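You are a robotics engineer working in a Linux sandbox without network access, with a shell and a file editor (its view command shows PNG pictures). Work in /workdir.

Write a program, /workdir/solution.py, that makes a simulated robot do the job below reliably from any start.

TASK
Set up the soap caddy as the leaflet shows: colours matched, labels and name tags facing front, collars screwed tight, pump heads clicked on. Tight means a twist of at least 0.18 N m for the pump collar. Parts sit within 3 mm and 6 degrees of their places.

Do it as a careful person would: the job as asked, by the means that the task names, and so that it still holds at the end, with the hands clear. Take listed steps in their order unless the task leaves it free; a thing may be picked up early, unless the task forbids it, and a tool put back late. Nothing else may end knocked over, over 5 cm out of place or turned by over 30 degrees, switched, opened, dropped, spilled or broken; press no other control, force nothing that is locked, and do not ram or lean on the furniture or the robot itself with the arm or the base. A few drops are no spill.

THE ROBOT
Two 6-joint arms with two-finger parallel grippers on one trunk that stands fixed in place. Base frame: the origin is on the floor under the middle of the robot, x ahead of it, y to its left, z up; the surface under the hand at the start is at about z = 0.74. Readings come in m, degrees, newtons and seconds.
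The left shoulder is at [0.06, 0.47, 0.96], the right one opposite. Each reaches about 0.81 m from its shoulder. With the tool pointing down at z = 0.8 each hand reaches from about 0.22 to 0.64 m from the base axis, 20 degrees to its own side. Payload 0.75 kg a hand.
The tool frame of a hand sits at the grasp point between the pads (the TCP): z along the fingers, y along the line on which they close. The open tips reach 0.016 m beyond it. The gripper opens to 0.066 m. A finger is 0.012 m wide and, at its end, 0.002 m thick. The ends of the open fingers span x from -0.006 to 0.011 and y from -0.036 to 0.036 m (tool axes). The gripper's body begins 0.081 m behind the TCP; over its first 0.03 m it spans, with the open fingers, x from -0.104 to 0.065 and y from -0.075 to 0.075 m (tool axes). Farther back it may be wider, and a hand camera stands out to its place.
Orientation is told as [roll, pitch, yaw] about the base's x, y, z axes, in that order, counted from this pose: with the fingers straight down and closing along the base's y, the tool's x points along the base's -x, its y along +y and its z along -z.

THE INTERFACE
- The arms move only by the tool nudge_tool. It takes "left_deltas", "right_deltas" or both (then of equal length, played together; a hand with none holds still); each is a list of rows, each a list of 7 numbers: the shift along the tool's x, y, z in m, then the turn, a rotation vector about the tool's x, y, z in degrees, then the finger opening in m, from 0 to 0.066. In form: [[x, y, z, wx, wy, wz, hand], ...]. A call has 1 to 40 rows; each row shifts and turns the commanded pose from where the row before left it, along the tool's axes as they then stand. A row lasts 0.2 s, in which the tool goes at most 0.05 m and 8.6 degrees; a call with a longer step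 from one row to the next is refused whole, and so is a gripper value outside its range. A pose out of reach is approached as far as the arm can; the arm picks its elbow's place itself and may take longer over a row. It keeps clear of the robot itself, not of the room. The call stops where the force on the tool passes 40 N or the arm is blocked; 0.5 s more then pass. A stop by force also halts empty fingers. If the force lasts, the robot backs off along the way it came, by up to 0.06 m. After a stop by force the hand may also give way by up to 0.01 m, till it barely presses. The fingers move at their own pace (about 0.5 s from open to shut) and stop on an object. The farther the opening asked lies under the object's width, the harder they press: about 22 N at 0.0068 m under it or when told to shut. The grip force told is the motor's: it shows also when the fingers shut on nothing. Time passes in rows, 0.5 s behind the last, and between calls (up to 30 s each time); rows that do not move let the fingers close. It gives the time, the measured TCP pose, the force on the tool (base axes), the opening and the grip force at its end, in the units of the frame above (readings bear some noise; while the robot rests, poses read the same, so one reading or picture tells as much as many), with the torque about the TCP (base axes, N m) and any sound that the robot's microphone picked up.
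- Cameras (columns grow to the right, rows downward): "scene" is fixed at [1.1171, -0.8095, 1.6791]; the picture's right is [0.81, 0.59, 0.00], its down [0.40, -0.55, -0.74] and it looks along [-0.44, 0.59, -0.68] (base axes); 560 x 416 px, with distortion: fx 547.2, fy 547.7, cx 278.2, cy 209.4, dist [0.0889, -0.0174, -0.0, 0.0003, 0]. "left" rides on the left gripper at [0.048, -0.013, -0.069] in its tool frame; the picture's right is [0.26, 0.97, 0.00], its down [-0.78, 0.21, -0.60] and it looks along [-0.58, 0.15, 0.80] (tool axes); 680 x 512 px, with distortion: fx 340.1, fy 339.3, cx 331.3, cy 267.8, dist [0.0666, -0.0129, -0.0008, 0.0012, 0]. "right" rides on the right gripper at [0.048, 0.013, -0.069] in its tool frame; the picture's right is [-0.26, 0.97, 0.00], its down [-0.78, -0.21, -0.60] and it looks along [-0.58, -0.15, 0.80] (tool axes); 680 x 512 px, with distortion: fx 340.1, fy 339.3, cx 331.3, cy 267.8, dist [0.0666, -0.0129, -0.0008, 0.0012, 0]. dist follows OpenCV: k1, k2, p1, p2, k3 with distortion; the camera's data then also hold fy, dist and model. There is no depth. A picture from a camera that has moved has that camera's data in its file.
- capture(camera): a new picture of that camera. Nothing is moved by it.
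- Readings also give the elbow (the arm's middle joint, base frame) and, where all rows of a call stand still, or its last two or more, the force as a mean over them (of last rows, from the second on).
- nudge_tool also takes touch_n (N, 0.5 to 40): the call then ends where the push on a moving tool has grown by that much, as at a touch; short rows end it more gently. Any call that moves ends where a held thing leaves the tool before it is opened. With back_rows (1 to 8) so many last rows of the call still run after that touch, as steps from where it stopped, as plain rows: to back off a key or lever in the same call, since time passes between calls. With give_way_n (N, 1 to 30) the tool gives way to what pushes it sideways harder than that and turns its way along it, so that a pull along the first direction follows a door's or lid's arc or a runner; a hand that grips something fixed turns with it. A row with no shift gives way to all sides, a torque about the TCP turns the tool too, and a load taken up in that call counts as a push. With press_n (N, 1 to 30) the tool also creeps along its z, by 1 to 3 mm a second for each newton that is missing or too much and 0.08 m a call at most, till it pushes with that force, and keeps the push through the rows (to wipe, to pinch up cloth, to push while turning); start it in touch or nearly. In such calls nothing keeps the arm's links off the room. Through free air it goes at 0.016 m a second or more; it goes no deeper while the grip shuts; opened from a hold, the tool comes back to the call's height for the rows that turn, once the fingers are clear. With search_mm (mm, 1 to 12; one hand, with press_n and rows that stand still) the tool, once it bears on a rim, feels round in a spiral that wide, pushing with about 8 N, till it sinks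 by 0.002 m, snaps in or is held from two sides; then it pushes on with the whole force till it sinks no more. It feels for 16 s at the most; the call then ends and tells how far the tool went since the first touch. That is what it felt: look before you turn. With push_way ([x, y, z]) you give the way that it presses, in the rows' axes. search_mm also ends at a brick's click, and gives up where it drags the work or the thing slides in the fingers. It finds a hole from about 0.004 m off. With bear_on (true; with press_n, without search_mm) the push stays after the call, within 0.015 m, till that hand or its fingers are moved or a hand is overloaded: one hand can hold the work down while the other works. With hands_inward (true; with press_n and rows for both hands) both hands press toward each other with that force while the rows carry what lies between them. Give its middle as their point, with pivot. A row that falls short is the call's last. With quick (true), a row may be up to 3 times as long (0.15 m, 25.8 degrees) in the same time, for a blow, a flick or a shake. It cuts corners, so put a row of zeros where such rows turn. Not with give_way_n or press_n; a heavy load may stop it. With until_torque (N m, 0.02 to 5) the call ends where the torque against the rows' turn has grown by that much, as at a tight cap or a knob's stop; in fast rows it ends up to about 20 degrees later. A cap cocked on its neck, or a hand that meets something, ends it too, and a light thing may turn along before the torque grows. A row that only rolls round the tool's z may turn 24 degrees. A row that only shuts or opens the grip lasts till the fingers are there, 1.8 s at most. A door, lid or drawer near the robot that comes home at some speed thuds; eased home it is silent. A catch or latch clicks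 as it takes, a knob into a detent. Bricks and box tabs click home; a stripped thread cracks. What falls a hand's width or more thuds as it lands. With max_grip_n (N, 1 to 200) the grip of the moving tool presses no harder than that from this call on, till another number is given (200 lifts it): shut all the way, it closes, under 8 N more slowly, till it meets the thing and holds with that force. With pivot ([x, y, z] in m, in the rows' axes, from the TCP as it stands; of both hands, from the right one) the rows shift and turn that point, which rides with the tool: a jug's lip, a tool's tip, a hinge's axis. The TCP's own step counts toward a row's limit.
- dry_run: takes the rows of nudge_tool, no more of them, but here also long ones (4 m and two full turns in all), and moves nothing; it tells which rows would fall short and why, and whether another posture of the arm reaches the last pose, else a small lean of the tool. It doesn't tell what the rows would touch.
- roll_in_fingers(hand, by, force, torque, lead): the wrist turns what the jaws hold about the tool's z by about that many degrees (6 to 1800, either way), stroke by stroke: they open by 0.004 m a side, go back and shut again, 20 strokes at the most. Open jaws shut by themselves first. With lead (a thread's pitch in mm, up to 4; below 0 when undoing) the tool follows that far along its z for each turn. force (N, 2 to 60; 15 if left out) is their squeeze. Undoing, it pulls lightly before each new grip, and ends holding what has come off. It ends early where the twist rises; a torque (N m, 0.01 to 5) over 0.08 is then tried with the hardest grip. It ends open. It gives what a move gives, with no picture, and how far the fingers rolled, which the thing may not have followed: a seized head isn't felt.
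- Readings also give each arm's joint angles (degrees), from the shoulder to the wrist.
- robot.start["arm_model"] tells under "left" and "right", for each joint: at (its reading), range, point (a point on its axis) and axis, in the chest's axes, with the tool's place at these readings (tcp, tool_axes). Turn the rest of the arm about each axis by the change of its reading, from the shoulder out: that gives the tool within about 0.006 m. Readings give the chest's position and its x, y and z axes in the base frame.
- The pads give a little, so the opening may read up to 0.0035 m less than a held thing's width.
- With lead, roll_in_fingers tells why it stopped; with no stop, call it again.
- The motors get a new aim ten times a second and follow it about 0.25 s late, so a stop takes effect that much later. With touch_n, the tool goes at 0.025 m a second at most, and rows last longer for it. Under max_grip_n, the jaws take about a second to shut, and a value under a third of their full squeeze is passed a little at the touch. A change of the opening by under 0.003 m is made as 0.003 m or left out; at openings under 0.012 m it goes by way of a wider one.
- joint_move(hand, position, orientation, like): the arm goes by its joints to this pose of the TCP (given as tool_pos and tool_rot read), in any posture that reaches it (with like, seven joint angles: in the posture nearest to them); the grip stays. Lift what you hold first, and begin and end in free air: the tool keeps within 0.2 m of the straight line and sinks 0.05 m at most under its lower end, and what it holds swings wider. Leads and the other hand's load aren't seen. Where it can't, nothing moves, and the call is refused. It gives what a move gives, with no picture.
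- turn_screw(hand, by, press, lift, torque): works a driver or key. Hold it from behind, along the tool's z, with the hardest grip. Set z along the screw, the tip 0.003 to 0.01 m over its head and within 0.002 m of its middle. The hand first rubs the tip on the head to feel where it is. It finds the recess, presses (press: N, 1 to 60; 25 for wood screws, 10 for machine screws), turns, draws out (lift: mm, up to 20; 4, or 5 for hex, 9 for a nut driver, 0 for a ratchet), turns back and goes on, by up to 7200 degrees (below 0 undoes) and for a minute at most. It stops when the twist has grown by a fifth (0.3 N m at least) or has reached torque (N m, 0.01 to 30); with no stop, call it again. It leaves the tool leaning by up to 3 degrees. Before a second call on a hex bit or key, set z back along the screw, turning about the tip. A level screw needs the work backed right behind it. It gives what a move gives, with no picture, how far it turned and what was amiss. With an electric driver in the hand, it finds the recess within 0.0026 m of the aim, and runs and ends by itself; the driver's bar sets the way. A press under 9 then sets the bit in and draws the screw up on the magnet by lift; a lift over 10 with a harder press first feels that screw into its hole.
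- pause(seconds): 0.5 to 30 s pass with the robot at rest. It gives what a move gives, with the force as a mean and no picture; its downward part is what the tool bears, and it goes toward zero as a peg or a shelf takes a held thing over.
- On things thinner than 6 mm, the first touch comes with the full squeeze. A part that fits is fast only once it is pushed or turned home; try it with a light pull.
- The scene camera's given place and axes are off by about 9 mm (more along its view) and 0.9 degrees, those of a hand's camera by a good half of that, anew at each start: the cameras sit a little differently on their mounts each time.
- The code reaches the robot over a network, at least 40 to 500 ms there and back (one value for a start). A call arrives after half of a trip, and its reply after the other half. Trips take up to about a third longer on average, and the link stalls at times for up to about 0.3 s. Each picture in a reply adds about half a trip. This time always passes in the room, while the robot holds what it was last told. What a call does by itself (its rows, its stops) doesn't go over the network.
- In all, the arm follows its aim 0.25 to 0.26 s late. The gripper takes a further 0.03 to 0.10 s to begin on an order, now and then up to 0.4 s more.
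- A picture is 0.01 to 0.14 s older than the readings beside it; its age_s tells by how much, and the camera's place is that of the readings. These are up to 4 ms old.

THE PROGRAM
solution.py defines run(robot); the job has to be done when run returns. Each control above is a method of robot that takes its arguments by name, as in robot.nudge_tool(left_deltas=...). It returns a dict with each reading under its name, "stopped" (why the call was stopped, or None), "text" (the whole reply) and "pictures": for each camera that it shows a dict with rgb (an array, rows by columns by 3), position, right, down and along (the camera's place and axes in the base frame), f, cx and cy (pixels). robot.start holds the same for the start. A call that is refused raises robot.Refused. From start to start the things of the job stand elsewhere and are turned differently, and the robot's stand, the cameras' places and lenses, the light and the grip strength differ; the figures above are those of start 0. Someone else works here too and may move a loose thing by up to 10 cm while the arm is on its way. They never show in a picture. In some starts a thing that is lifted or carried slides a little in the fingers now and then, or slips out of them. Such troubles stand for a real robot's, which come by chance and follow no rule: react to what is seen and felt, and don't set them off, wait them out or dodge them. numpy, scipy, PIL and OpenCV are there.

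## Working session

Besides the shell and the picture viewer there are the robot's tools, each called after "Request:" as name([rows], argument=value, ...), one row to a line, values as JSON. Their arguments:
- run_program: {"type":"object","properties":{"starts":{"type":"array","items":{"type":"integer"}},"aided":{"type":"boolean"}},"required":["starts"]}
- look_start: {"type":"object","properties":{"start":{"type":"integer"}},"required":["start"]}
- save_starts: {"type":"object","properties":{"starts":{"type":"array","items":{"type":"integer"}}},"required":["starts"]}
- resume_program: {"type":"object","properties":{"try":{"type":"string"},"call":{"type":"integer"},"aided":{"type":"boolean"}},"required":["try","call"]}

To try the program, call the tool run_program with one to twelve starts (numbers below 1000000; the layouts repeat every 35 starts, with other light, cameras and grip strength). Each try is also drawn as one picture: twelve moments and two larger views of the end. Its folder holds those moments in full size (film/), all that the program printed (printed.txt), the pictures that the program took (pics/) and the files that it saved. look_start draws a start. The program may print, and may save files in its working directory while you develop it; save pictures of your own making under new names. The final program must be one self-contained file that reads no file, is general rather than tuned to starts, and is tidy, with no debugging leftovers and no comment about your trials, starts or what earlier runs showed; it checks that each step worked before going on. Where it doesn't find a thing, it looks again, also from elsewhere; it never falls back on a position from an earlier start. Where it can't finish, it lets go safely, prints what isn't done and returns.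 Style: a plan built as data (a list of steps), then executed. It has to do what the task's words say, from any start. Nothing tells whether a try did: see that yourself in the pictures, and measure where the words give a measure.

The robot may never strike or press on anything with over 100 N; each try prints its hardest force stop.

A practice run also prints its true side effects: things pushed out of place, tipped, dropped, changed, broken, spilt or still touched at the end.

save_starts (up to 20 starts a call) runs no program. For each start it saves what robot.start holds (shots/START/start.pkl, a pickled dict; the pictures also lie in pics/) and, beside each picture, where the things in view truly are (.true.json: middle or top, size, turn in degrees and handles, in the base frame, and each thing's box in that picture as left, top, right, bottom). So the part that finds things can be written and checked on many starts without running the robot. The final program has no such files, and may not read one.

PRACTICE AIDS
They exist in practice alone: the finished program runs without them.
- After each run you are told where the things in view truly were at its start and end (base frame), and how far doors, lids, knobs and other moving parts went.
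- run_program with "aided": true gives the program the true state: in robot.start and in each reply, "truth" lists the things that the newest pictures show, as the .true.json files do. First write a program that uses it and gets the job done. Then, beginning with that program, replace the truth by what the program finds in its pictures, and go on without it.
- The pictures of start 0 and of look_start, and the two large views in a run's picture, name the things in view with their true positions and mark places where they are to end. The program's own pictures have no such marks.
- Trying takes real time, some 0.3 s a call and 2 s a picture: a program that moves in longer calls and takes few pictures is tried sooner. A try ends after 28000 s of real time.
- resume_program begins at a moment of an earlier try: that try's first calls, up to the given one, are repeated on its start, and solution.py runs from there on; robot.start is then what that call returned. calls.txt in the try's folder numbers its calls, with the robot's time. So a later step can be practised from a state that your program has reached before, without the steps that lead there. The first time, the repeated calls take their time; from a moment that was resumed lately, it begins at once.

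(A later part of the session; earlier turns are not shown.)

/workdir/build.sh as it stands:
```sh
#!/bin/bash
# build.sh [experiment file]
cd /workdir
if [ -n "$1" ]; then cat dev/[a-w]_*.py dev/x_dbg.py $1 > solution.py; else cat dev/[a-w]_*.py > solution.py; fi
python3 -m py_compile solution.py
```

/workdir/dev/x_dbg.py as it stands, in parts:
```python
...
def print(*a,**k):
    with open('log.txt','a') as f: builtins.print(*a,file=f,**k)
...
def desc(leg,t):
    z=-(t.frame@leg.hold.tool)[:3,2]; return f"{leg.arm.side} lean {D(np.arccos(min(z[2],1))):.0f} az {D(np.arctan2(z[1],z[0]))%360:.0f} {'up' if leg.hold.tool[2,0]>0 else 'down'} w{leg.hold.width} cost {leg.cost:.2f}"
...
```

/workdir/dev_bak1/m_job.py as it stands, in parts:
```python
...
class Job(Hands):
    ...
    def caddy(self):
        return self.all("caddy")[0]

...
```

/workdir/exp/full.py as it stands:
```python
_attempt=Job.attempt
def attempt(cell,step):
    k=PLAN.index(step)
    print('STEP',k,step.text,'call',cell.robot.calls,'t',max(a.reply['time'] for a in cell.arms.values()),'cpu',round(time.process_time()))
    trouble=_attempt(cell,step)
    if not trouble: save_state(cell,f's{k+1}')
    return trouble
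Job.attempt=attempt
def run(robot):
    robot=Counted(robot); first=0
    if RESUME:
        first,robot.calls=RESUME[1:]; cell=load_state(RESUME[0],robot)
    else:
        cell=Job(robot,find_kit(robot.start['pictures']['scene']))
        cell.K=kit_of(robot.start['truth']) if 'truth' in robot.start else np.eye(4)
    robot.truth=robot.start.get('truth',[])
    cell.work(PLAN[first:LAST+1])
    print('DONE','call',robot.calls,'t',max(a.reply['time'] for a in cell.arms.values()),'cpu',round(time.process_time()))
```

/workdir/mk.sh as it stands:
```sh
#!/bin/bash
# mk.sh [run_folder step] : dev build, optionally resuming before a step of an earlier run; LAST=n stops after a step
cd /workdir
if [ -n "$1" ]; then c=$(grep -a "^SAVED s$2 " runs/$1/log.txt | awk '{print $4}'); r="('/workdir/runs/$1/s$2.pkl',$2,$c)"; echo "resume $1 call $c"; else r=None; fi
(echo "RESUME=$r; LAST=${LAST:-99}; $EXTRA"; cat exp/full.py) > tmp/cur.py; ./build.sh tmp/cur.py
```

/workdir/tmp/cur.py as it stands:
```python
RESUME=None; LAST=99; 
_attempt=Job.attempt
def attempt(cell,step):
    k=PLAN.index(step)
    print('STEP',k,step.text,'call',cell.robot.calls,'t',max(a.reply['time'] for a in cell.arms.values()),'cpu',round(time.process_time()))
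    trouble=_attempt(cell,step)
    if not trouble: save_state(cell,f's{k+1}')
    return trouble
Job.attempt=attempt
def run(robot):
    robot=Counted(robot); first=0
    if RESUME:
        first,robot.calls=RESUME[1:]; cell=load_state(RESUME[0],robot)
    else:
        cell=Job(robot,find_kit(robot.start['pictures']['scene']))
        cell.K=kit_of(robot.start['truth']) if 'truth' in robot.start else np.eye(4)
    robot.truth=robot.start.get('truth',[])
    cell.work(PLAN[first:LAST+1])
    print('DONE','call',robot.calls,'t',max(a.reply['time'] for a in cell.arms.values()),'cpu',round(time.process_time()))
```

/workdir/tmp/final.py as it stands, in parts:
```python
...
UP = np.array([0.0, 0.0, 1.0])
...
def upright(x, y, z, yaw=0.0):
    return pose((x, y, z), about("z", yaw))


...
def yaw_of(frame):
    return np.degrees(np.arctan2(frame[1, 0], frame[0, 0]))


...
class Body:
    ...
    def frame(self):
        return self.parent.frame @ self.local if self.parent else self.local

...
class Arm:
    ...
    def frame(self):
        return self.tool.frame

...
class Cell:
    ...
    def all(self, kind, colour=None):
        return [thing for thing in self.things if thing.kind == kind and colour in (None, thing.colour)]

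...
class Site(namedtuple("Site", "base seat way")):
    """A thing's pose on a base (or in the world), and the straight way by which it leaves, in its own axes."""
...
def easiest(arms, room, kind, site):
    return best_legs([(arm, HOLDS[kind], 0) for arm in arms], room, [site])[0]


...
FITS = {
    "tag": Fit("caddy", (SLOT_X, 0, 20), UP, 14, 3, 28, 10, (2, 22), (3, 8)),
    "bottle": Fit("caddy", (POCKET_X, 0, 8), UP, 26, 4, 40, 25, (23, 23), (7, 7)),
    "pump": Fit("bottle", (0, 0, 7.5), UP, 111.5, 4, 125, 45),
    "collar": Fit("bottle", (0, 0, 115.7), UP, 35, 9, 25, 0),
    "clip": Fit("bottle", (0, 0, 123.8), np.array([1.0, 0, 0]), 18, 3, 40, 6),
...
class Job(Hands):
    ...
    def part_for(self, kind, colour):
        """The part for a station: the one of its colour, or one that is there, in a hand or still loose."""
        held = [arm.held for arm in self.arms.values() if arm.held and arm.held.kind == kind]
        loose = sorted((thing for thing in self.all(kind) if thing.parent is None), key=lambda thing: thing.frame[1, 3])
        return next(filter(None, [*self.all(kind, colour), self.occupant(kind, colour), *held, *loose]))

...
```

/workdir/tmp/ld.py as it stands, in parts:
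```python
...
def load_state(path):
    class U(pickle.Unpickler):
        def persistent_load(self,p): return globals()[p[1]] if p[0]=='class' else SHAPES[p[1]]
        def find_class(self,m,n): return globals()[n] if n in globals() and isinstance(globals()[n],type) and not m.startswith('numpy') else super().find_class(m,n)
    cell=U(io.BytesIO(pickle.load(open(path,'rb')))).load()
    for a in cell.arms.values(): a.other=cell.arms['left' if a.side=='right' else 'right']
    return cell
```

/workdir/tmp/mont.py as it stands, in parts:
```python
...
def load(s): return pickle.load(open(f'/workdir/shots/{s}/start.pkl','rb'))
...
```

View /workdir/tmp/a.png

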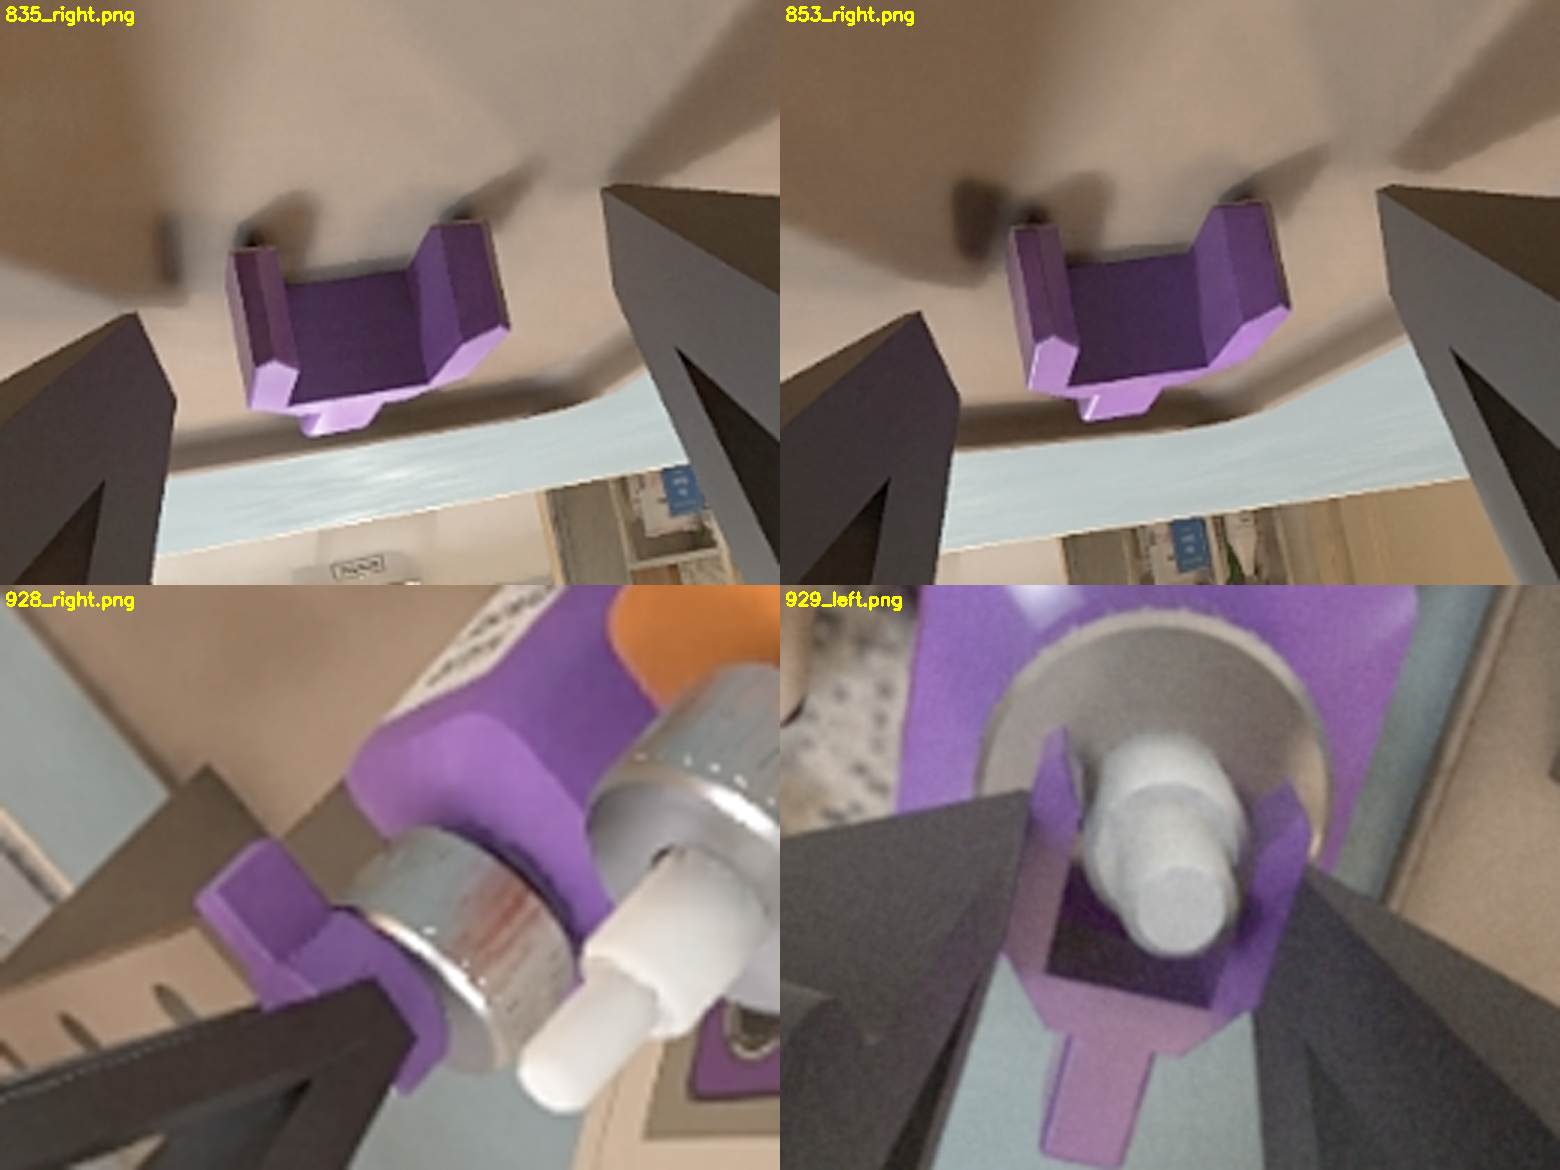

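```bash
cd /workdir; cat tmp/t6.py tmp/ld.py; sed -n '/^def joints_for/,/^def fingers/p' dev/d_kin.py; cat dev/g_room.py | sed -n 1,75p; nproc
```

```text
from ld import *
import time
for s,st,kind,col,x,y,a in((230,25,'head','teal',138,180,52),(228,25,'head','teal',91,179,16),(242,21,'clip','purple',82,-184,-53),(237,25,'head','teal',185,238,-81),(229,21,'clip','purple',149,-181,28),(229,21,'clip','purple',130,-205,0),(221,21,'clip','purple',130,-205,0),(224,21,'clip','purple',130,-205,0),(224,25,'head','teal',115,205,15),(230,25,'head','teal',115,205,15)):
    cell=load_state(f'/workdir/runs/069_start{s}/s{st}.pkl'); t=cell.part_for(kind,col); t.local=upright(x,y,4,a); t0=time.time()
    l=cell.next_leg(t,cell.places(kind,col)); print(s,kind,desc(l,t),l.hold and l.hold.opening-l.hold.width,l.site.frame[:3,3].round(),round(time.time()-t0,1))
from stub import *
import io
def load_state(path):
    class U(pickle.Unpickler):
        def persistent_load(self,p): return globals()[p[1]] if p[0]=='class' else SHAPES[p[1]]
        def find_class(self,m,n): return globals()[n] if n in globals() and isinstance(globals()[n],type) and not m.startswith('numpy') else super().find_class(m,n)
    cell=U(io.BytesIO(pickle.load(open(path,'rb')))).load()
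    for a in cell.arms.values(): a.other=cell.arms['left' if a.side=='right' else 'right']
    return cell
def joints_for(tools):
    """The joint angles for tool poses (from the shoulder), and the distances to the wrist that they ask for."""
    wrist = tools[..., :3, 3] - HAND * tools[..., :3, 2]
    span = np.linalg.norm(wrist, axis=-1)
    reach = np.clip(span, 100, UPPER_ARM + FOREARM - 1e-3)
    waist, slope = np.arctan2(wrist[..., 1], wrist[..., 0]), np.arcsin(wrist[..., 2] / span)
    upper = slope + np.arccos((UPPER_ARM ** 2 + reach ** 2 - FOREARM ** 2) / (2 * UPPER_ARM * reach))
    lower = slope - np.arccos((FOREARM ** 2 + reach ** 2 - UPPER_ARM ** 2) / (2 * FOREARM * reach))
    along = np.stack([np.cos(waist) * np.cos(lower), np.sin(waist) * np.cos(lower), np.sin(lower)], -1)
    across = np.stack([-np.sin(waist), np.cos(waist), 0 * waist], -1)
    hand = np.stack([along, across, np.cross(along, across)], -2) @ tools[..., :3, :3] @ TOOL_IN_LINK[:3, :3].T
    shoulder = ELBOW_BEND - upper
    return np.stack([waist, shoulder, np.pi / 2 - shoulder - lower, np.arctan2(hand[..., 1, 0], -hand[..., 2, 0]),
                     np.arccos(np.clip(hand[..., 0, 0], -1, 1)), np.arctan2(hand[..., 0, 1], hand[..., 0, 2])],
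                    -1), span


def strain(joints, span):
    """A cost that grows toward the joints' limits and the stretched arm, and is endless too near them."""
    room = np.degrees(np.minimum(joints - LIMITS[0], LIMITS[1] - joints)) / [8, 2.5, 5, 7, 10, 7]
    cost = (np.maximum(3 - room, 0) ** 2).sum(-1) / 4 + np.maximum(span - 565, 0) ** 2 / 1200
    return np.where((room.min(-1) > 1) & (span < LONGEST_SPAN), cost, np.inf)


def leaning(tilt, azimuth, camera_up):
    """Tool axes with the wrist tilted away from the vertical, toward an azimuth (degrees)."""
    return about("z", azimuth - 180) @ about("y", -tilt) @ TOOL_DOWN @ about("z", 180 if camera_up else 0)


def shoulder_of(side):
    return pose((60, -470 * SIGN[side], 960))


def read_tool(side, reply):
    turn = Rotation.from_euler("xyz", reply[side + "_tool_rot"], degrees=True).as_matrix()
    return pose(1000 * np.array(reply[side + "_tool_pos"]), turn @ TOOL_DOWN)


def read_joints(side, reply):
    """Joint angles from a reply, sharpened by its finer reading of the tool's pose."""
    sign = SIGN[side]
    joints = np.radians(np.array(reply[side + "_joint angles"])[[0, 1, 3, 4, 5, 6]] * [sign, 1, 1, sign, 1, sign])
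    frames = chain(joints)
    miss = step_between(frames[6], inverse(shoulder_of(side)) @ read_tool(side, reply))
    weight = np.repeat([0.012, 1.0], 3)
    rows = np.vstack([jacobian(frames) * weight[:, None], np.eye(6)])
    return joints + np.linalg.lstsq(rows, np.r_[miss * weight, np.zeros(6)], rcond=None)[0]


class Linkage(Body):
    """An arm's end in its shoulder's frame. What is estimated are the errors of the joints' readings:
    a constant, a sine and a cosine of the angle, and a slack that changes as the joint moves."""

    SLACK = np.radians([0.03, 0.04, 0.06, 0.2, 0.25, 0.1])

    def __init__(self, belief, shoulder, joints):
        sigmas = np.r_[np.radians([1, 1, 1, 2.5, 2.5, 2.5] + [0.3] * 12), self.SLACK]
        self.joints, self.errors, self.belief, self.parent = joints, np.zeros(24), belief, shoulder
        self.update()
        belief.add(self, np.diag(sigmas ** 2))

    @staticmethod
    def terms(joints):
        return np.stack([np.ones_like(joints), np.sin(joints), np.cos(joints), np.ones_like(joints)], -2)

    def true_joints(self, joints):
        return joints + (self.terms(joints) * self.errors.reshape(4, 6)).sum(-2)

    def update(self):
        self.frames = chain(self.true_joints(self.joints))
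        self.local = self.frames[6]

    def correct(self, step):
        self.errors = self.errors + step
        self.update()

    def own_rows(self):
        return (jacobian(self.frames)[:, None] * self.terms(self.joints)).reshape(6, 24)

    def moved_to(self, joints):
        memory = np.exp(-np.degrees(np.abs(joints - self.joints)) / 3 - 0.01)
        span = slice(self.span.stop - 6, self.span.stop)
        rows = np.zeros((6, len(self.belief.doubt)))
        rows[:, span] = np.diag(memory)
        self.belief.rewrite(span, rows, np.diag((1 - memory ** 2) * self.SLACK ** 2))
        self.joints, self.errors = joints, self.errors * np.r_[np.ones(18), memory]
        self.update()


# ---------------------------------------------------------------------- the gripper and its camera

OPEN = 66.0
FINGERTIP = np.array([3.5, 0.0, 15.8])
BLADE = ((-60, 7.1, 33.6, -27.8, 24.1), (15.8, 0, 2.3, -1.4, 8.36))
KNUCKLE = ((-66, 7.9, 31, 0, 26), (-46, 5.8, 27, 0, 26), (-38, 5, 25, 0, 22.5), (-32, 4.4, 22, 0, 17))
PALM = Shape([box(-26, 20, -76, 76, -100, -66), box(-120, -20, -25, 25, -140, -92), box(20, 70, -25, 25, -110, -66),
              box(-32, 32, -32, 32, -240, -100)])


def fingers(opening, pieces=(BLADE, KNUCKLE)):


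# ---------------------------------------------------------------------- keeping clear of things

SURROUNDINGS = [block(900, 900, -100, 0), block(900, 200, 0, 65, y=645), block(900, 200, 0, 65, y=-645),
                block(200, 900, 0, 65, x=450), block(200, 900, 0, 65, x=-440),
                *[block(*TRAY_HALF, -20, TRAY_FLOOR, 0, x, y) for x, y in TRAYS],
                *[rim for x, y in TRAYS for way in (1, -1) for rim in (
                    block(2, 135, 0, 10, 0, x + 148 * way, y), block(150, 2, 0, 10, 0, x, y + 133 * way))]]
RAISE_HAND, WANDERING = np.radians([0, -1, 0, 0, 1, 0]), np.radians([15, 15, 15, 30, 25, 35])


def skin_of(kind, frame, spacing=14.0):
    """Points all over the bulk of a thing."""
    points = []
    for centre, half, radius in BULK[kind]:
        grid = np.stack(np.meshgrid(*[np.linspace(-h, h, int(2 * h / spacing) + 2) for h in half]), -1).reshape(-1, 3)
        grid = grid[(np.abs(grid) > half - 1e-6).any(1)]
        core = np.clip(grid[:, :2], radius - half[:2], half[:2] - radius)
        grid[:, :2] = core + radius * unit(grid[:, :2] - core)
        points.append(carry(frame @ centre, grid))
    return np.vstack(points)


class Room:
    """The table and the things on it as blocks, and balls that stand for an arm. A lost thing may be anywhere."""

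    def __init__(self, things, balls=np.zeros((0, 4))):
        blocks = SURROUNDINGS + [(thing.frame @ centre, half, radius) for thing in things if not thing.lost
                                 for centre, half, radius in BULK[thing.kind]]
        lost = [thing for thing in things if thing.lost and thing.kind != "holder"]
        heights = [thing.shape.start[:, 2].max() + (TRAY_FLOOR if thing.lost else thing.frame[2, 3])
                   for thing in things if thing in lost or any(map(thing.rides_on, lost))]
        blocks += [block(900, 900, 0, max(heights))] if heights else []
        self.blocks = [(inverse(frame), half, radius) for frame, half, radius in blocks]
        self.middles = np.array([frame[:3, 3] for frame, _, _ in blocks])
        self.extents = np.array([np.abs(frame[:3, :3]) @ half for frame, half, _ in blocks])
        self.balls = balls

    def gaps(self, balls, enough=30.0):
        """How far each set of balls (..., ball, 4) keeps from everything; no more is told than enough."""
        flat = balls.reshape(-1, 4)
        gaps = np.full(len(flat), enough)
        low, high = (flat[:, :3] - flat[:, 3:] - enough).T.copy(), (flat[:, :3] + flat[:, 3:] + enough).T.copy()
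        for (back, half, radius), middle, extent in zip(self.blocks, self.middles, self.extents):
            near = np.flatnonzero(low[2] < middle[2] + extent[2])
            for axis in (1, 0):
                near = near[(low[axis, near] < (middle + extent)[axis]) & (high[axis, near] > (middle - extent)[axis])]
            if len(near):
                beyond = np.abs(carry(back, flat[near, :3])) - half
                side = beyond[:, :2] + radius
                side = np.hypot(*np.maximum(side, 0).T) + np.minimum(side.max(1), 0) - radius
                gap = np.hypot(np.maximum(side, 0), np.maximum(beyond[:, 2], 0))
                gap += np.minimum(np.maximum(side, beyond[:, 2]), 0)
                gaps[near] = np.minimum(gaps[near], gap - flat[near, 3])
        if len(self.balls):
            apart = cdist(flat[:, :3], self.balls[:, :3]) - self.balls[:, 3]
            gaps = np.minimum(gaps, apart.min(1) - flat[:, 3])
        return gaps.reshape(balls.shape[:-1]).min(-1)


def eased(waypoints, pace=1.0):
    """Joint angles, row by row, along straight legs that start and end gently."""
    rows = []
    for start, end in zip(waypoints, waypoints[1:]):
        tools = chain(start + np.linspace(0, 1, 9)[:, None] * (end - start))[6]
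        length = np.linalg.norm(np.diff(tools[:, :3, 3], axis=0), axis=1).sum()
        count = int(max(length / 28, np.degrees(np.abs(end - start)).max() / 6.5) / pace) + 2
        share = np.arange(1, count + 1) / count
        rows += list(start + (share - 0.1 * np.sin(2 * np.pi * share))[:, None] * (end - start))
    return np.array(rows)


def is_easy(joints):
    return np.isfinite(strain(joints, size(chain(joints)[4][:3, 3])))
2
```

```bash
cd /workdir; ./mk.sh; grep -a -h "^== .* clip\|width" runs/07[3-5]_start*/log.txt | grep -av "tap\|regrip" | awk '{print $2,$3,$4,$5,$6,$7,$8,$9,$10,$11,$12}' | grep -a "w25.5\|w38\|t=" | head -40; grep -a -c "proper hold" runs/0[5-7]*_start*/log.txt | grep -v ":0"
```

```text
purple clip right lean 48 az 200 down w25.5 cost 14.21
purple clip right lean 48 az 200 down w25.5 cost 13.91
purple clip right lean 42 az 212 down w25.5 cost 12.73
runs/051_start103/log.txt:1
runs/054_start128/log.txt:6
runs/054_start136/log.txt:1
runs/056_start128/log.txt:6
runs/062_start183/log.txt:1
```

```bash
cd /workdir; grep -a -A12 "^== .* clip.*w25.5" runs/07[3-5]_start*/log.txt | cut -c6-210; grep -a -h -A8 "^== .* clip.*w25.5" runs/0[56]*_start*/log.txt | grep -a "^==\|held \|width" | cut -c1-200 | head -50; grep -n "LONGEST_SPAN\|^UPPER_ARM\|^LIMITS" dev/d_kin.py
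```

```text
074_start308/log.txt:== purple clip right lean 48 az 200 down w25.5 cost 14.21 [ -10. -280.    4.] passes 0
074_start308/log.txt-   look 242 sighted tool [ 0.49  0.07  0.53  0.47  0.09 -0.22] r  0.1s
074_start308/log.txt-   look 243 sighted tool [-0.03  0.06 -0.05 -0.02 -0.01  0.04] r  0.1s
074_start308/log.txt-   look 244 grasp tool [-0.05 -0.05 -0.09  0.02  0.03 -0.02] r  0.1s
074_start308/log.txt-   look 245 held [np.float64(0.74), np.float64(0.75), np.float64(0.73), np.float64(0.77)] [-1.56 -0.32  0.94 -0.09 -0.91 -0.29]
074_start308/log.txt-   look 246 held [np.float64(0.8), np.float64(0.76), np.float64(0.75), np.float64(0.77)] [-1.74 -0.4   1.42 -0.35 -1.04 -0.31]
074_start308/log.txt-      relaxed t=1827.5 F=[-4.2 -1.2  0.4] M=[ 0.01 -0.04 -0.1 ] w=24.4/28.2 FINE B(-49.9,-54.7)
074_start308/log.txt-   look 247 sighted tool [ 0.1   0.05  0.61 -0.02 -0.03  0.06] r caddy:0.58 0.2s
074_start308/log.txt-== purple clip right lean 42 az 270 down w21.8 cost 4.24 [-49.96 -54.39 132.11] passes 0
074_start308/log.txt-   look 248 sighted tool [ 0.09 -0.41  0.47 -0.04  0.03 -0.02] r caddy:0.63 0.3s
074_start308/log.txt-   look 249 sighted tool [ 0.19 -0.16  0.25 -0.03 -0.04 -0.  ] r caddy:0.60 0.2s
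074_start308/log.txt-   look 250 grasp tool [ 0.1   0.02  0.26 -0.01 -0.04  0.03] r caddy:0.40 0.3s
074_start308/log.txt-   look 251 held [np.float64(0.77), np.float64(0.78), np.float64(0.76), np.float64(0.75)] [-1.47 -0.15 -0.8   0.59  4.27  0.97]

074_start310/log.txt:== purple clip right lean 48 az 200 down w25.5 cost 13.91 [ -10. -245.    4.] passes 0
074_start310/log.txt-   look 230 sighted tool [-0.04  0.77  0.02  0.34  0.05  0.03] r  0.1s
074_start310/log.txt-   look 231 sighted tool [-0.23  0.33 -0.52  0.11  0.05  0.04] r  0.1s
074_start310/log.txt-   look 232 grasp tool [-0.17 -0.29  0.18 -0.18 -0.01 -0.01] r  0.1s
074_start310/log.txt-   look 233 held [np.float64(0.7), np.float64(0.71), np.float64(0.67), np.float64(0.73)] [-1.67 -0.35  0.83 -0.29  0.53 -0.01]
074_start310/log.txt-   look 234 held [np.float64(0.81), np.float64(0.78), np.float64(0.74), np.float64(0.75)] [-1.59 -0.35  0.84 -0.56  0.51  0.11]
074_start310/log.txt-      relaxed t=1716.4 F=[0.2 0.  1.1] M=[-0.02 -0.06 -0.1 ] w=24.3/26.9 FINE B(-50.7,-70.8)
074_start310/log.txt-   look 235 sighted tool [ 0.05 -0.51  0.41 -0.03  0.06  0.06] r caddy:0.57 0.2s
074_start310/log.txt-== purple clip right lean 42 az 270 down w21.8 cost 3.65 [-50.31 -70.21 131.81] passes 0
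074_start310/log.txt-   look 236 sighted tool [ 0.1  -0.34  0.15 -0.04  0.03 -0.06] r pump:0.47 caddy:0.58 purple bottle:0.32 0.5s
074_start310/log.txt-   look 237 sighted tool [ 0.17 -0.3   0.19 -0.15 -0.18  0.16] r caddy:0.43 purple bottle:0.37 orange tag:0.15 head:0.30 0.5s
074_start310/log.txt-   look 238 grasp tool [-0.05  0.02  0.33 -0.03 -0.04  0.08] r caddy:0.31 purple bottle:0.38 orange tag:0.34 0.3s
074_start310/log.txt-   look 239 held [np.float64(0.77), np.float64(0.78), np.float64(0.74), np.float64(0.77)] [-0.94 -0.04  0.14 -0.02  2.39 -0.54]

075_start312/log.txt:== purple clip right lean 42 az 212 down w25.5 cost 12.73 [ -10. -315.    4.] passes 0
075_start312/log.txt-   look 229 sighted tool [ 0.34 -0.63 -0.29  0.15  0.14 -0.19] r  0.1s
075_start312/log.txt-   look 230 sighted tool [-0.05  0.02 -0.43  0.1   0.03 -0.06] r  0.1s
075_start312/log.txt-   look 231 grasp tool [ 0.09 -0.11  0.    0.05 -0.01 -0.04] r  0.1s
075_start312/log.txt-   look 232 held [np.float64(0.64), np.float64(0.69), np.float64(0.72), np.float64(0.71)] [-5.25 -1.19  3.04 -0.64  3.21 -3.16]
075_start312/log.txt-   look 233 held [np.float64(0.75), np.float64(0.76), np.float64(0.76), np.float64(0.69)] [-3.79 -0.73  1.09 -1.34 -0.17 -2.27]
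075_start312/log.txt-      relaxed t=1541.1 F=[-1.1 -1.4  0.7] M=[-0.01 -0.02  0.04] w=25.4/22.0 FINE B(-45.0,-111.9)
075_start312/log.txt-   look 234 sighted tool [ 0.16  0.06  0.44 -0.06  0.01  0.1 ] r  0.1s
075_start312/log.txt-== purple clip right lean 36 az 270 down w21.8 cost 3.32 [ -45.44 -111.63  131.97] passes 0
075_start312/log.txt-   look 235 sighted tool [ 0.09 -0.03  0.32 -0.05 -0.03  0.06] r caddy:0.60 0.2s
075_start312/log.txt-   look 236 sighted tool [-0.03  0.01 -0.03 -0.04  0.    0.  ] r caddy:0.54 orange bottle:0.00 orange tag:0.46 0.5s
075_start312/log.txt-   look 237 grasp tool [ 0.33 -0.08  0.34 -0.03 -0.1   0.05] r caddy:0.54 orange bottle:0.07 orange tag:0.34 head:0.15 0.7s
075_start312/log.txt-   look 238 held [np.float64(0.78), np.float64(0.88), np.float64(0.85), np.float64(0.91)] [-1.43 -0.27  1.43 -0.26 -0.01 -0.95]
== purple clip left lean 36 az 148 down w25.5 cost 7.02 [-51.57  75.2  132.06] passes 0
   look 247 held [0.76, 0.75, 0.73] [-0.23  0.23 -1.06 -0.13  0.22 -0.46]
   look 248 held [0.77, 0.76, 0.75] [-0.49  0.33 -0.69  0.08  0.51 -0.58]
== orange clip right lean 42 az 212 down w25.5 cost 7.29 [-51.33   3.27 132.26] passes 0
   look 256 held [0.71, 0.78, 0.75] [-1.62 -0.72 -0.02  0.64  0.99  0.73]
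   look 257 held [0.83, 0.79, 0.78] [-1.66 -0.7  -0.33  0.66  0.35  0.9 ]
== purple clip right lean 36 az 212 down w25.5 cost 10.86 [-50.53 -33.68 131.91] passes 0
   look 217 held [0.8, 0.77, 0.73] [-3.48 -0.19  0.16 -0.73 -0.24 -1.27]
   look 218 held [0.79, 0.75, 0.71] [-3.73 -0.27  0.45 -0.98 -0.19 -1.32]
== orange clip right lean 36 az 212 down w25.5 cost 6.77 [-51.24 -32.81 131.77] passes 0
   look 235 held [0.82, 0.8, 0.74] [-1.12 -0.14  0.12  1.05  0.38  2.36]
   look 236 held [0.83, 0.79, 0.75] [-1.56 -0.3   0.63  1.1   0.74  2.75]
== purple clip left lean 36 az 148 down w25.5 cost 6.99 [-53.64  75.88 132.56] passes 0
== purple clip right lean 42 az 212 down w25.5 cost 10.58 [-51.42 -41.83 132.65] passes 0
   look 229 held [np.float64(0.78), np.float64(0.76), np.float64(0.7), np.float64(0.79)] [-0.43 -0.38  0.92 -0.27  0.45  0.23]
== purple clip right lean 42 az 212 down w25.5 cost 10.43 [-51.04   2.98 132.31] passes 0
   look 254 held [np.float64(0.75), np.float64(0.79), np.float64(0.77), np.float64(0.76)] [-2.42 -0.44  1.36 -1.1  -0.39 -1.21]
== orange clip right lean 42 az 212 down w25.5 cost 7.14 [-50.79   3.19 132.43] passes 0
   look 276 held [np.float64(0.82), np.float64(0.81), np.float64(0.75), np.float64(0.77)] [-1.11 -0.14 -0.21 -1.22 -0.38 -1.97]
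== purple clip right lean 42 az 212 down w25.5 cost 10.12 [ -51.27 -105.38  132.24] passes 0
   look 237 held [np.float64(0.76), np.float64(0.77), np.float64(0.77), np.float64(0.78)] [-0.91 -0.26  0.71 -0.31  0.77 -0.16]
== purple clip 0 right lean 24 az 225 down w25.5 cost 6.34
   look 34 held [np.float64(0.56), np.float64(0.77), np.float64(0.75), np.float64(0.6)] [-3.87 -1.02 -0.68  2.97 -5.45 -3.16]
   look 35 held [np.float64(0.84), np.float64(0.82), np.float64(0.79), np.float64(0.66)] [-4.01 -1.14 -0.49  3.91 -6.39 -3.58]
== teal clip -88 right lean 12 az 227 down w25.5 cost 6.14
   look 76 held [np.float64(0.93), np.float64(0.89), np.float64(0.86), np.float64(0.92)] [-2.51 -0.33 -2.16  0.19 -2.52 -0.33]
   look 77 held [np.float64(0.96), np.float64(0.92), np.float64(0.87), np.float64(0.92)] [-2.48 -0.37 -2.07  0.04 -2.56 -0.48]
== purple clip -91 right lean 24 az 224 down w25.5 cost 6.39
   look 88 held [np.float64(0.79), np.float64(0.84), np.float64(0.81), np.float64(0.69)] [ 1.31 -0.47  0.07  4.55 -1.84  4.49]
   look 89 held [np.float64(0.92), np.float64(0.89), np.float64(0.87), np.float64(0.71)] [ 1.35 -0.68  0.07  5.75 -1.86  4.77]
== purple clip right lean 48 az 200 down w25.5 cost 14.00 [ -10. -245.    4.] passes 0
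   look 242 held [np.float64(0.75), np.float64(0.75), np.float64(0.73), np.float64(0.67)] [-2.05 -0.19 -0.26 -1.74 -0.03 -2.15]
   look 243 held [np.float64(0.8), np.float64(0.78), np.float64(0.74), np.float64(0.67)] [-2.18 -0.28  0.01 -2.01  0.35 -2.49]
== purple clip right lean 42 az 269 down w21.8 cost 3.66 [-49.48 -71.63 131.96] passes 0
== purple clip right lean 48 az 200 down w25.5 cost 13.93 [ -10. -280.    4.] passes 0
   look 243 held [np.float64(0.61), np.float64(0.8), np.float64(0.79), np.float64(0.67)] [-3.53 -0.18  1.5  -0.7   7.21  0.43]
   look 244 held [np.float64(0.81), np.float64(0.84), np.float64(0.76), np.float64(0.69)] [-3.13 -0.34  0.98 -2.15  7.91  0.83]
== purple clip right lean 36 az 272 down w21.8 cost 3.98 [ -52.74 -107.31  132.19] passes 0
== purple clip right lean 48 az 200 down w25.5 cost 13.59 [ -10. -245.    4.] passes 0
   look 238 held [np.float64(0.71), np.float64(0.76), np.float64(0.71), np.float64(0.75)] [-3.01 -0.54  1.87  0.85 -0.92  1.07]
   look 239 held [np.float64(0.84), np.float64(0.8), np.float64(0.77), np.float64(0.76)] [-2.83 -0.52  1.57  0.76 -0.77  1.08]
== purple clip right lean 42 az 270 down w21.8 cost 3.46 [-54.46 -71.17 131.81] passes 0
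== purple clip right lean 42 az 212 down w25.5 cost 12.92 [ -10. -315.    4.] passes 0
   look 252 held [np.float64(0.77), np.float64(0.72), np.float64(0.69), np.float64(0.75)] [-1.26 -0.04 -0.1  -0.67  0.05 -0.66]
   look 253 held [np.float64(0.23), np.float64(0.22), np.float64(0.44), np.float64(0.2)] [  2.69   0.98 -10.57  -5.1   18.83   5.52]
== purple clip right lean 42 az 212 down w25.5 cost 12.71 [ -10. -315.    4.] passes 0
   look 246 held [np.float64(0.67), np.float64(0.71), np.float64(0.72), np.float64(0.78)] [-1.18 -0.32  0.74  0.04  0.48  0.62]
   look 247 held [np.float64(0.77), np.float64(0.76), np.float64(0.73), np.float64(0.77)] [-1.29 -0.3   0.44  0.01 -0.2   0.77]
== purple clip right lean 36 az 270 down w21.8 cost 3.32 [ -46.42 -112.9   132.1 ] passes 0
6:UPPER_ARM, FOREARM, HAND = 305.94, 300.0, 199.7
9:LIMITS = np.radians([[-110, -104, 2, -175, 0, -175], [110, 70, 150, 175, 126, 175]])
10:LONGEST_SPAN = 600.0
55:    return np.where((room.min(-1) > 1) & (span < LONGEST_SPAN), cost, np.inf)
```

```bash
cd /workdir/tmp; cat > t8.py <<'EOF'
from ld import *
import time
cell=load_state('/workdir/runs/074_start310/s21.pkl'); t=cell.part_for('clip','purple')
print(cell.caddy.frame[:3,3],yaw_of(cell.caddy.frame),[a.shoulder.frame[:3,3] for a in cell.arms.values()])
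ob,=cell.all('bottle','orange')
def tryat(dx,dy,yaw,full=False):
    f=ob.frame@upright(dx,dy,0,yaw); t.local=upright(*f[:2,3],0,yaw_of(f))
    room=cell.room(without=[t]); l=easiest(cell.arms.values(),room,'clip',Site(None,t.local,FITS['clip'].lift*UP))
    return l
l=tryat(89,7+6.7,-93); print(desc(l,t) if l.arm else None)
for dx in (75,89,105,120,140):
  for dy in (-72,0,72):
    print(dx,dy,' '.join(f'{tryat(dx,dy,yaw).cost:5.1f}' for yaw in range(0,360,30)))
EOF
time python3 t8.py
```

```text
[-40.282   1.321  -0.152] 0.19444666413893538 [array([-455.96 , -625.298,  218.889]), array([-466.314,  312.161,  217.199])]
None
75 -72   inf   inf   inf   inf   inf   inf   inf   inf   inf   inf   inf   inf
75 0   inf   inf   inf   inf   inf   inf   inf   inf   inf   inf   inf   inf
75 72   inf   inf   inf   inf   inf   inf   inf   inf   inf   inf   inf   inf
89 -72   inf   inf   inf   inf   inf   inf   inf   inf   inf   inf   inf   inf
89 0   inf   inf   inf   inf   inf   inf   inf   inf   inf   inf   inf   inf
89 72   6.2   7.3   9.0   6.5   7.5   inf   inf   6.5   6.6   5.8   7.0   inf
105 -72   inf   inf   inf   inf   inf   inf   inf   inf   inf   inf   inf   inf
105 0   inf   inf   inf   inf   inf   inf   inf   inf   inf   inf   inf   inf
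105 72   4.4   3.1   3.6   0.5   3.7   3.9   5.2   5.6   3.4   0.5   3.6   5.6
120 -72   inf   inf   inf   inf   inf   inf   inf   inf   inf   inf   inf   inf
120 0   inf   inf   inf   inf   inf   inf   inf   inf   inf   inf   inf   inf
120 72   3.2   3.2   3.3   0.8   0.2   0.2   3.2   3.1   3.3   0.8   0.2   0.2
140 -72   inf   inf   inf   inf   inf   inf   inf   inf   inf   inf   inf   inf
140 0   inf   inf   inf   inf   inf   inf   inf   inf   inf   inf   inf   inf
140 72   3.3   3.3   3.3   1.3   0.4   0.5   3.3   3.2   3.3   1.3   0.4   0.5
real	0m8.744s
user	0m8.646s
sys	0m0.196s
```

```bash
cd /workdir; ls runs/076_start1010/pics/*.png | sed 's|.*/||' | sort -n | tail -34 | tr '\n' ' '; python3 - <<'EOF'
import cv2,numpy as np,json
def crop(f,x,y,w=260):
    im=cv2.imread(f); h=int(w*.75); c=im[max(y-h//2,0):y+h//2,x-w//2:x+w//2]; c=cv2.resize(c,(533,400),interpolation=cv2.INTER_CUBIC)
    c=(255*(c/255.)**.7).astype(np.uint8); cv2.putText(c,f.split('/')[-1],(5,20),0,.6,(0,255,255),2); return c
q='runs/076_start1010/pics/'
cv2.imwrite('tmp/a.png',np.vstack([np.hstack([crop(q+'917_right.png',325,225,150),crop(q+'921_right.png',335,205,150),crop(q+'928_right.png',350,205,150)]),np.hstack([crop(q+'920_left.png',345,180,280),crop(q+'929_left.png',345,180,280),crop(q+'933_left.png',345,180,280)])]))
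for f in ('917_right','921_right','928_right','918_left','920_left','929_left','933_left'):
    j=json.load(open(q+f+'.json')); print(f,{k:np.round(v,4).tolist() for k,v in j.items() if k in('position','along','down')})
EOF
grep -a -A22 "^== purple clip left" runs/074_start310/log.txt | cut -c1-200; cat tmp/lk.py tmp/t7.py
```

```text
852_right.png 855_right.png 859_right.png 863_right.png 865_right.png 871_right.png 874_right.png 876_right.png 878_right.png 882_right.png 885_left.png 886_right.png 888_right.png 889_left.png 895_left.png 896_right.png 900_right.png 903_left.png 905_left.png 909_left.png 914_left.png 917_right.png 918_left.png 920_left.png 921_right.png 928_right.png 929_left.png 933_left.png 938_left.png 940_left.png 943_right.png 945_left.png 947_left.png 949_left.png 917_right {'position': [0.5181, 0.0021, 0.9674], 'down': [-0.7041, 0.0232, 0.7098], 'along': [-0.273, 0.9138, -0.3008]}
921_right {'position': [0.5184, 0.0024, 0.9675], 'down': [-0.7049, 0.0225, 0.7091], 'along': [-0.2723, 0.9144, -0.2996]}
928_right {'position': [0.5187, 0.0028, 0.9672], 'down': [-0.7053, 0.0215, 0.7085], 'along': [-0.2716, 0.9151, -0.2981]}
918_left {'position': [0.4555, 0.2276, 0.9918], 'down': [0.8605, 0.2149, 0.4619], 'along': [0.4543, 0.0865, -0.8867]}
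920_left {'position': [0.4565, 0.2283, 0.9733], 'down': [0.8588, 0.2139, 0.4655], 'along': [0.4587, 0.0839, -0.8847]}
929_left {'position': [0.4319, 0.2301, 0.9752], 'down': [0.8568, 0.2193, 0.4666], 'along': [0.4595, 0.0857, -0.8841]}
933_left {'position': [0.433, 0.2297, 1.01], 'down': [0.8595, 0.2137, 0.4643], 'along': [0.4587, 0.0782, -0.8852]}
== purple clip left lean 12 az 63 up w21.8 cost 0.31 [-51.01  72.88 131.71] passes 0
   look 253 sighted tool [-0.24 -0.55  0.08 -0.1   0.02 -0.04] l pump:0.46 caddy:0.82 0.3s
   look 254 sighted tool [ 0.5   0.11 -0.08  0.01 -0.1   0.11] l pump:0.45 caddy:0.81 0.4s
   look 255 grasp tool [ 0.07 -0.32  0.03 -0.08 -0.04  0.01] l pump:0.45 caddy:0.80 0.6s
   look 256 held [np.float64(0.86), np.float64(0.88), np.float64(0.84), np.float64(0.87)] [-0.09  0.33 -0.07 -1.45 -0.89 -0.52]
   look 258 held2 [np.float64(0.84), np.float64(0.8), np.float64(0.77), np.float64(0.83)] [-0.28  0.42  0.3  -1.83 -2.23 -0.41]
   look 259 line_up tool [-0.01  0.08 -0.03  0.02 -0.03  0.01] l leaflet:0.49 caddy:0.73 purple clip:0.80 0.4s
      own [25.88  0.39 -0.08  1.99 -2.75 -0.16] [-0.44  0.5   0.51 -2.1  -2.8  -0.34] truth-belief [ 0.79  0.09 -0.13]
   look 260 line_up tool [-0.01 -0.28 -0.1  -0.03  0.07  0.03] r caddy:0.72 purple clip:0.73 0.4s
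      obs [25.8   0.42  0.46  1.77 -1.   -0.17] [-0.24  0.51 -0.01 -1.9  -1.05 -0.26] truth-belief [ 0.69  0.1  -0.52]
      mouth [15.15 -0.08  1.09  1.97 -1.05 -0.21]
      midway [ 5.91  0.13  2.06  1.99 -1.21 -0.34]
      slid [ 0.05  0.66  1.23  1.98 -0.78  0.02] t=1830.9 F=[ 7.4 -3.7 -1.3] M=[ 0.07  0.09 -0.06] w=20.8/26.6
   look 262 held2 [np.float64(0.87), np.float64(0.8), np.float64(0.72), np.float64(0.78)] [-0.22  0.6   0.51 -2.23 -1.18 -0.52]
      ease [0.17 0.06] [-0.51  0.28  0.05  2.16 -1.24  0.36] [ 0.17  0.06 -0.  ] FINE B(-50.6,73.2) c(0.3,-0.8,126 y0)
      home [-0.19  0.26  0.05  2.17 -1.09  0.3 ] t=1831.9 F=[-1.1  0.7 -0.7] M=[-0.04 -0.13 -0.02] w=20.8/27.3 truth-belief [ 0.57 -0.49  0.95]
      relaxed t=1835.2 F=[0.3 0.1 0.3] M=[ 0.01 -0.05 -0.03] w=20.8/26.5 FINE B(-50.6,73.2) c(0.3,-0.8,126 y0)
   look 263 sighted tool [ 0.48 -0.09  0.28 -0.04 -0.12  0.08] l caddy:0.89 0.5s
   seated [-0.27 -0.17 -0.   -0.   -0.    0.55] truth-belief [ 0.46 -0.24  0.15] 814 TRUE c(0,-1,0d)
SAVED s22 call 815
STEP 22 slide the orange lock clip on call 815 t 1838.8 cpu 307
== orange clip right lean 42 az 180 down w21.8 cost 3.84 [-49.87 -70.34 131.8 ] passes 0
   look 264 sighted tool [ 0.11  0.32  0.15 -0.03 -0.04  0.15] r  0.1s
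from ld import *
import glob,os,json
from PIL import Image
def looks(run):
    out={}
    with open(f'/workdir/runs/{run}/looks.pkl','rb') as f:
        while True:
            try: L=pickle.load(f); out[L['n']]=L
            except EOFError: return out
@functools.cache
def thumbs(run,side):
    fs=glob.glob(f"/workdir/runs/{run}/pics/*_{side}.png"); return fs,np.array([cv2.resize(cv2.imread(f),(85,64),interpolation=cv2.INTER_AREA) for f in fs]).astype(np.int16)
def pic_of(run,L):
    o=cv2.resize(cv2.imread(f"/workdir/runs/{run}/o{L['n']:03d}.jpg"),(85,64),interpolation=cv2.INTER_AREA).astype(np.int16); fs,T=thumbs(run,L['side'])
    f=fs[np.abs(T-o).mean((1,2,3)).argmin()]
    d=json.load(open(f[:-4]+'.json')); d['rgb']=np.array(Image.open(f))[...,:3]; return d
def scene(run,L):
    B=Belief(); cam=Body(B,None,np.eye(4),spread(0,0)); T=[]
    for k,c,F,m,h in L['things']:
        t=Thing(B,k,F,spread(0,0),c); T.append(t)
    tool=Body(B,None,L['tool'],spread(0,0),fingers(L['width']))
    return B,Shot(View(pic_of(run,L)),cam,[(tool,1.0)],T),T
if __name__=='__main__':
    run='051_start54'; LK=looks(run)
    for n in (292,297,298,301):
        B,sh,T=scene(run,LK[n]); g=lambda k:[t for t in T if t.kind==k and t.colour=='teal'][0]
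        c,b=g('clip'),g('bottle'); seat=upright(0,0,123.8); k0=B.keep(); res=[]; rng=np.random.default_rng(0)
        for i in range(60):
            B.restore(k0); c.put(b,shifted(seat,np.r_[rng.normal(size=3)*[2,1,2],np.radians(rng.normal(size=3)*[5,10,10])]),spread(1,3))
            adjust(B,sh,[c],(4,3,2,1.4,1)); res.append((sh.outline(c).match(),mm(step_between(seat,c.local)).round(1)))
        for r in sorted(res,key=lambda r:-r[0])[:3]: print(n,round(r[0],2),r[1])
from lk import *
for run,ns in(('074_start302',(239,240,241,243,244,245,246,247,251,267,268,269)),('074_start309',(204,205,206,208,209,210,211,212))):
    LK=looks(run)
    for n in ns:
        cell=load_state(f'/workdir/runs/{run}/s18.pkl'); L=LK[n]; B=cell.belief
        cell.occupant('collar','orange').local[2,3]=107.8
        cam=Body(B,None,L['cam'],spread(2,.4)); tool=Body(B,cam,L['tool'],np.zeros((0,0)),fingers(L['width']))
        sh=Shot(View(pic_of(run,L)),cam,[(tool,1.)],cell.things); k=B.keep(); c0=cell.caddy.frame
        m=cell.fit(sh,cell.things); out=[f"{n} missed {cell.caddy.missed} {m.get(cell.caddy,-1):.2f}"]
        for a in(1,2):
            B.restore(k); cell.caddy.loosen(flat(3*a,4*a)); t0=time.time(); m=cell.fit(sh,cell.things)
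            out.append(f"{m.get(cell.caddy,-1):.2f} {mm(step_between(c0,cell.caddy.frame))[[0,1,5]].round(1)} share {sh.share_shown(cell.caddy):.2f} {time.time()-t0:.0f}s")
        print(run[-3:],' | '.join(out),flush=True)
```

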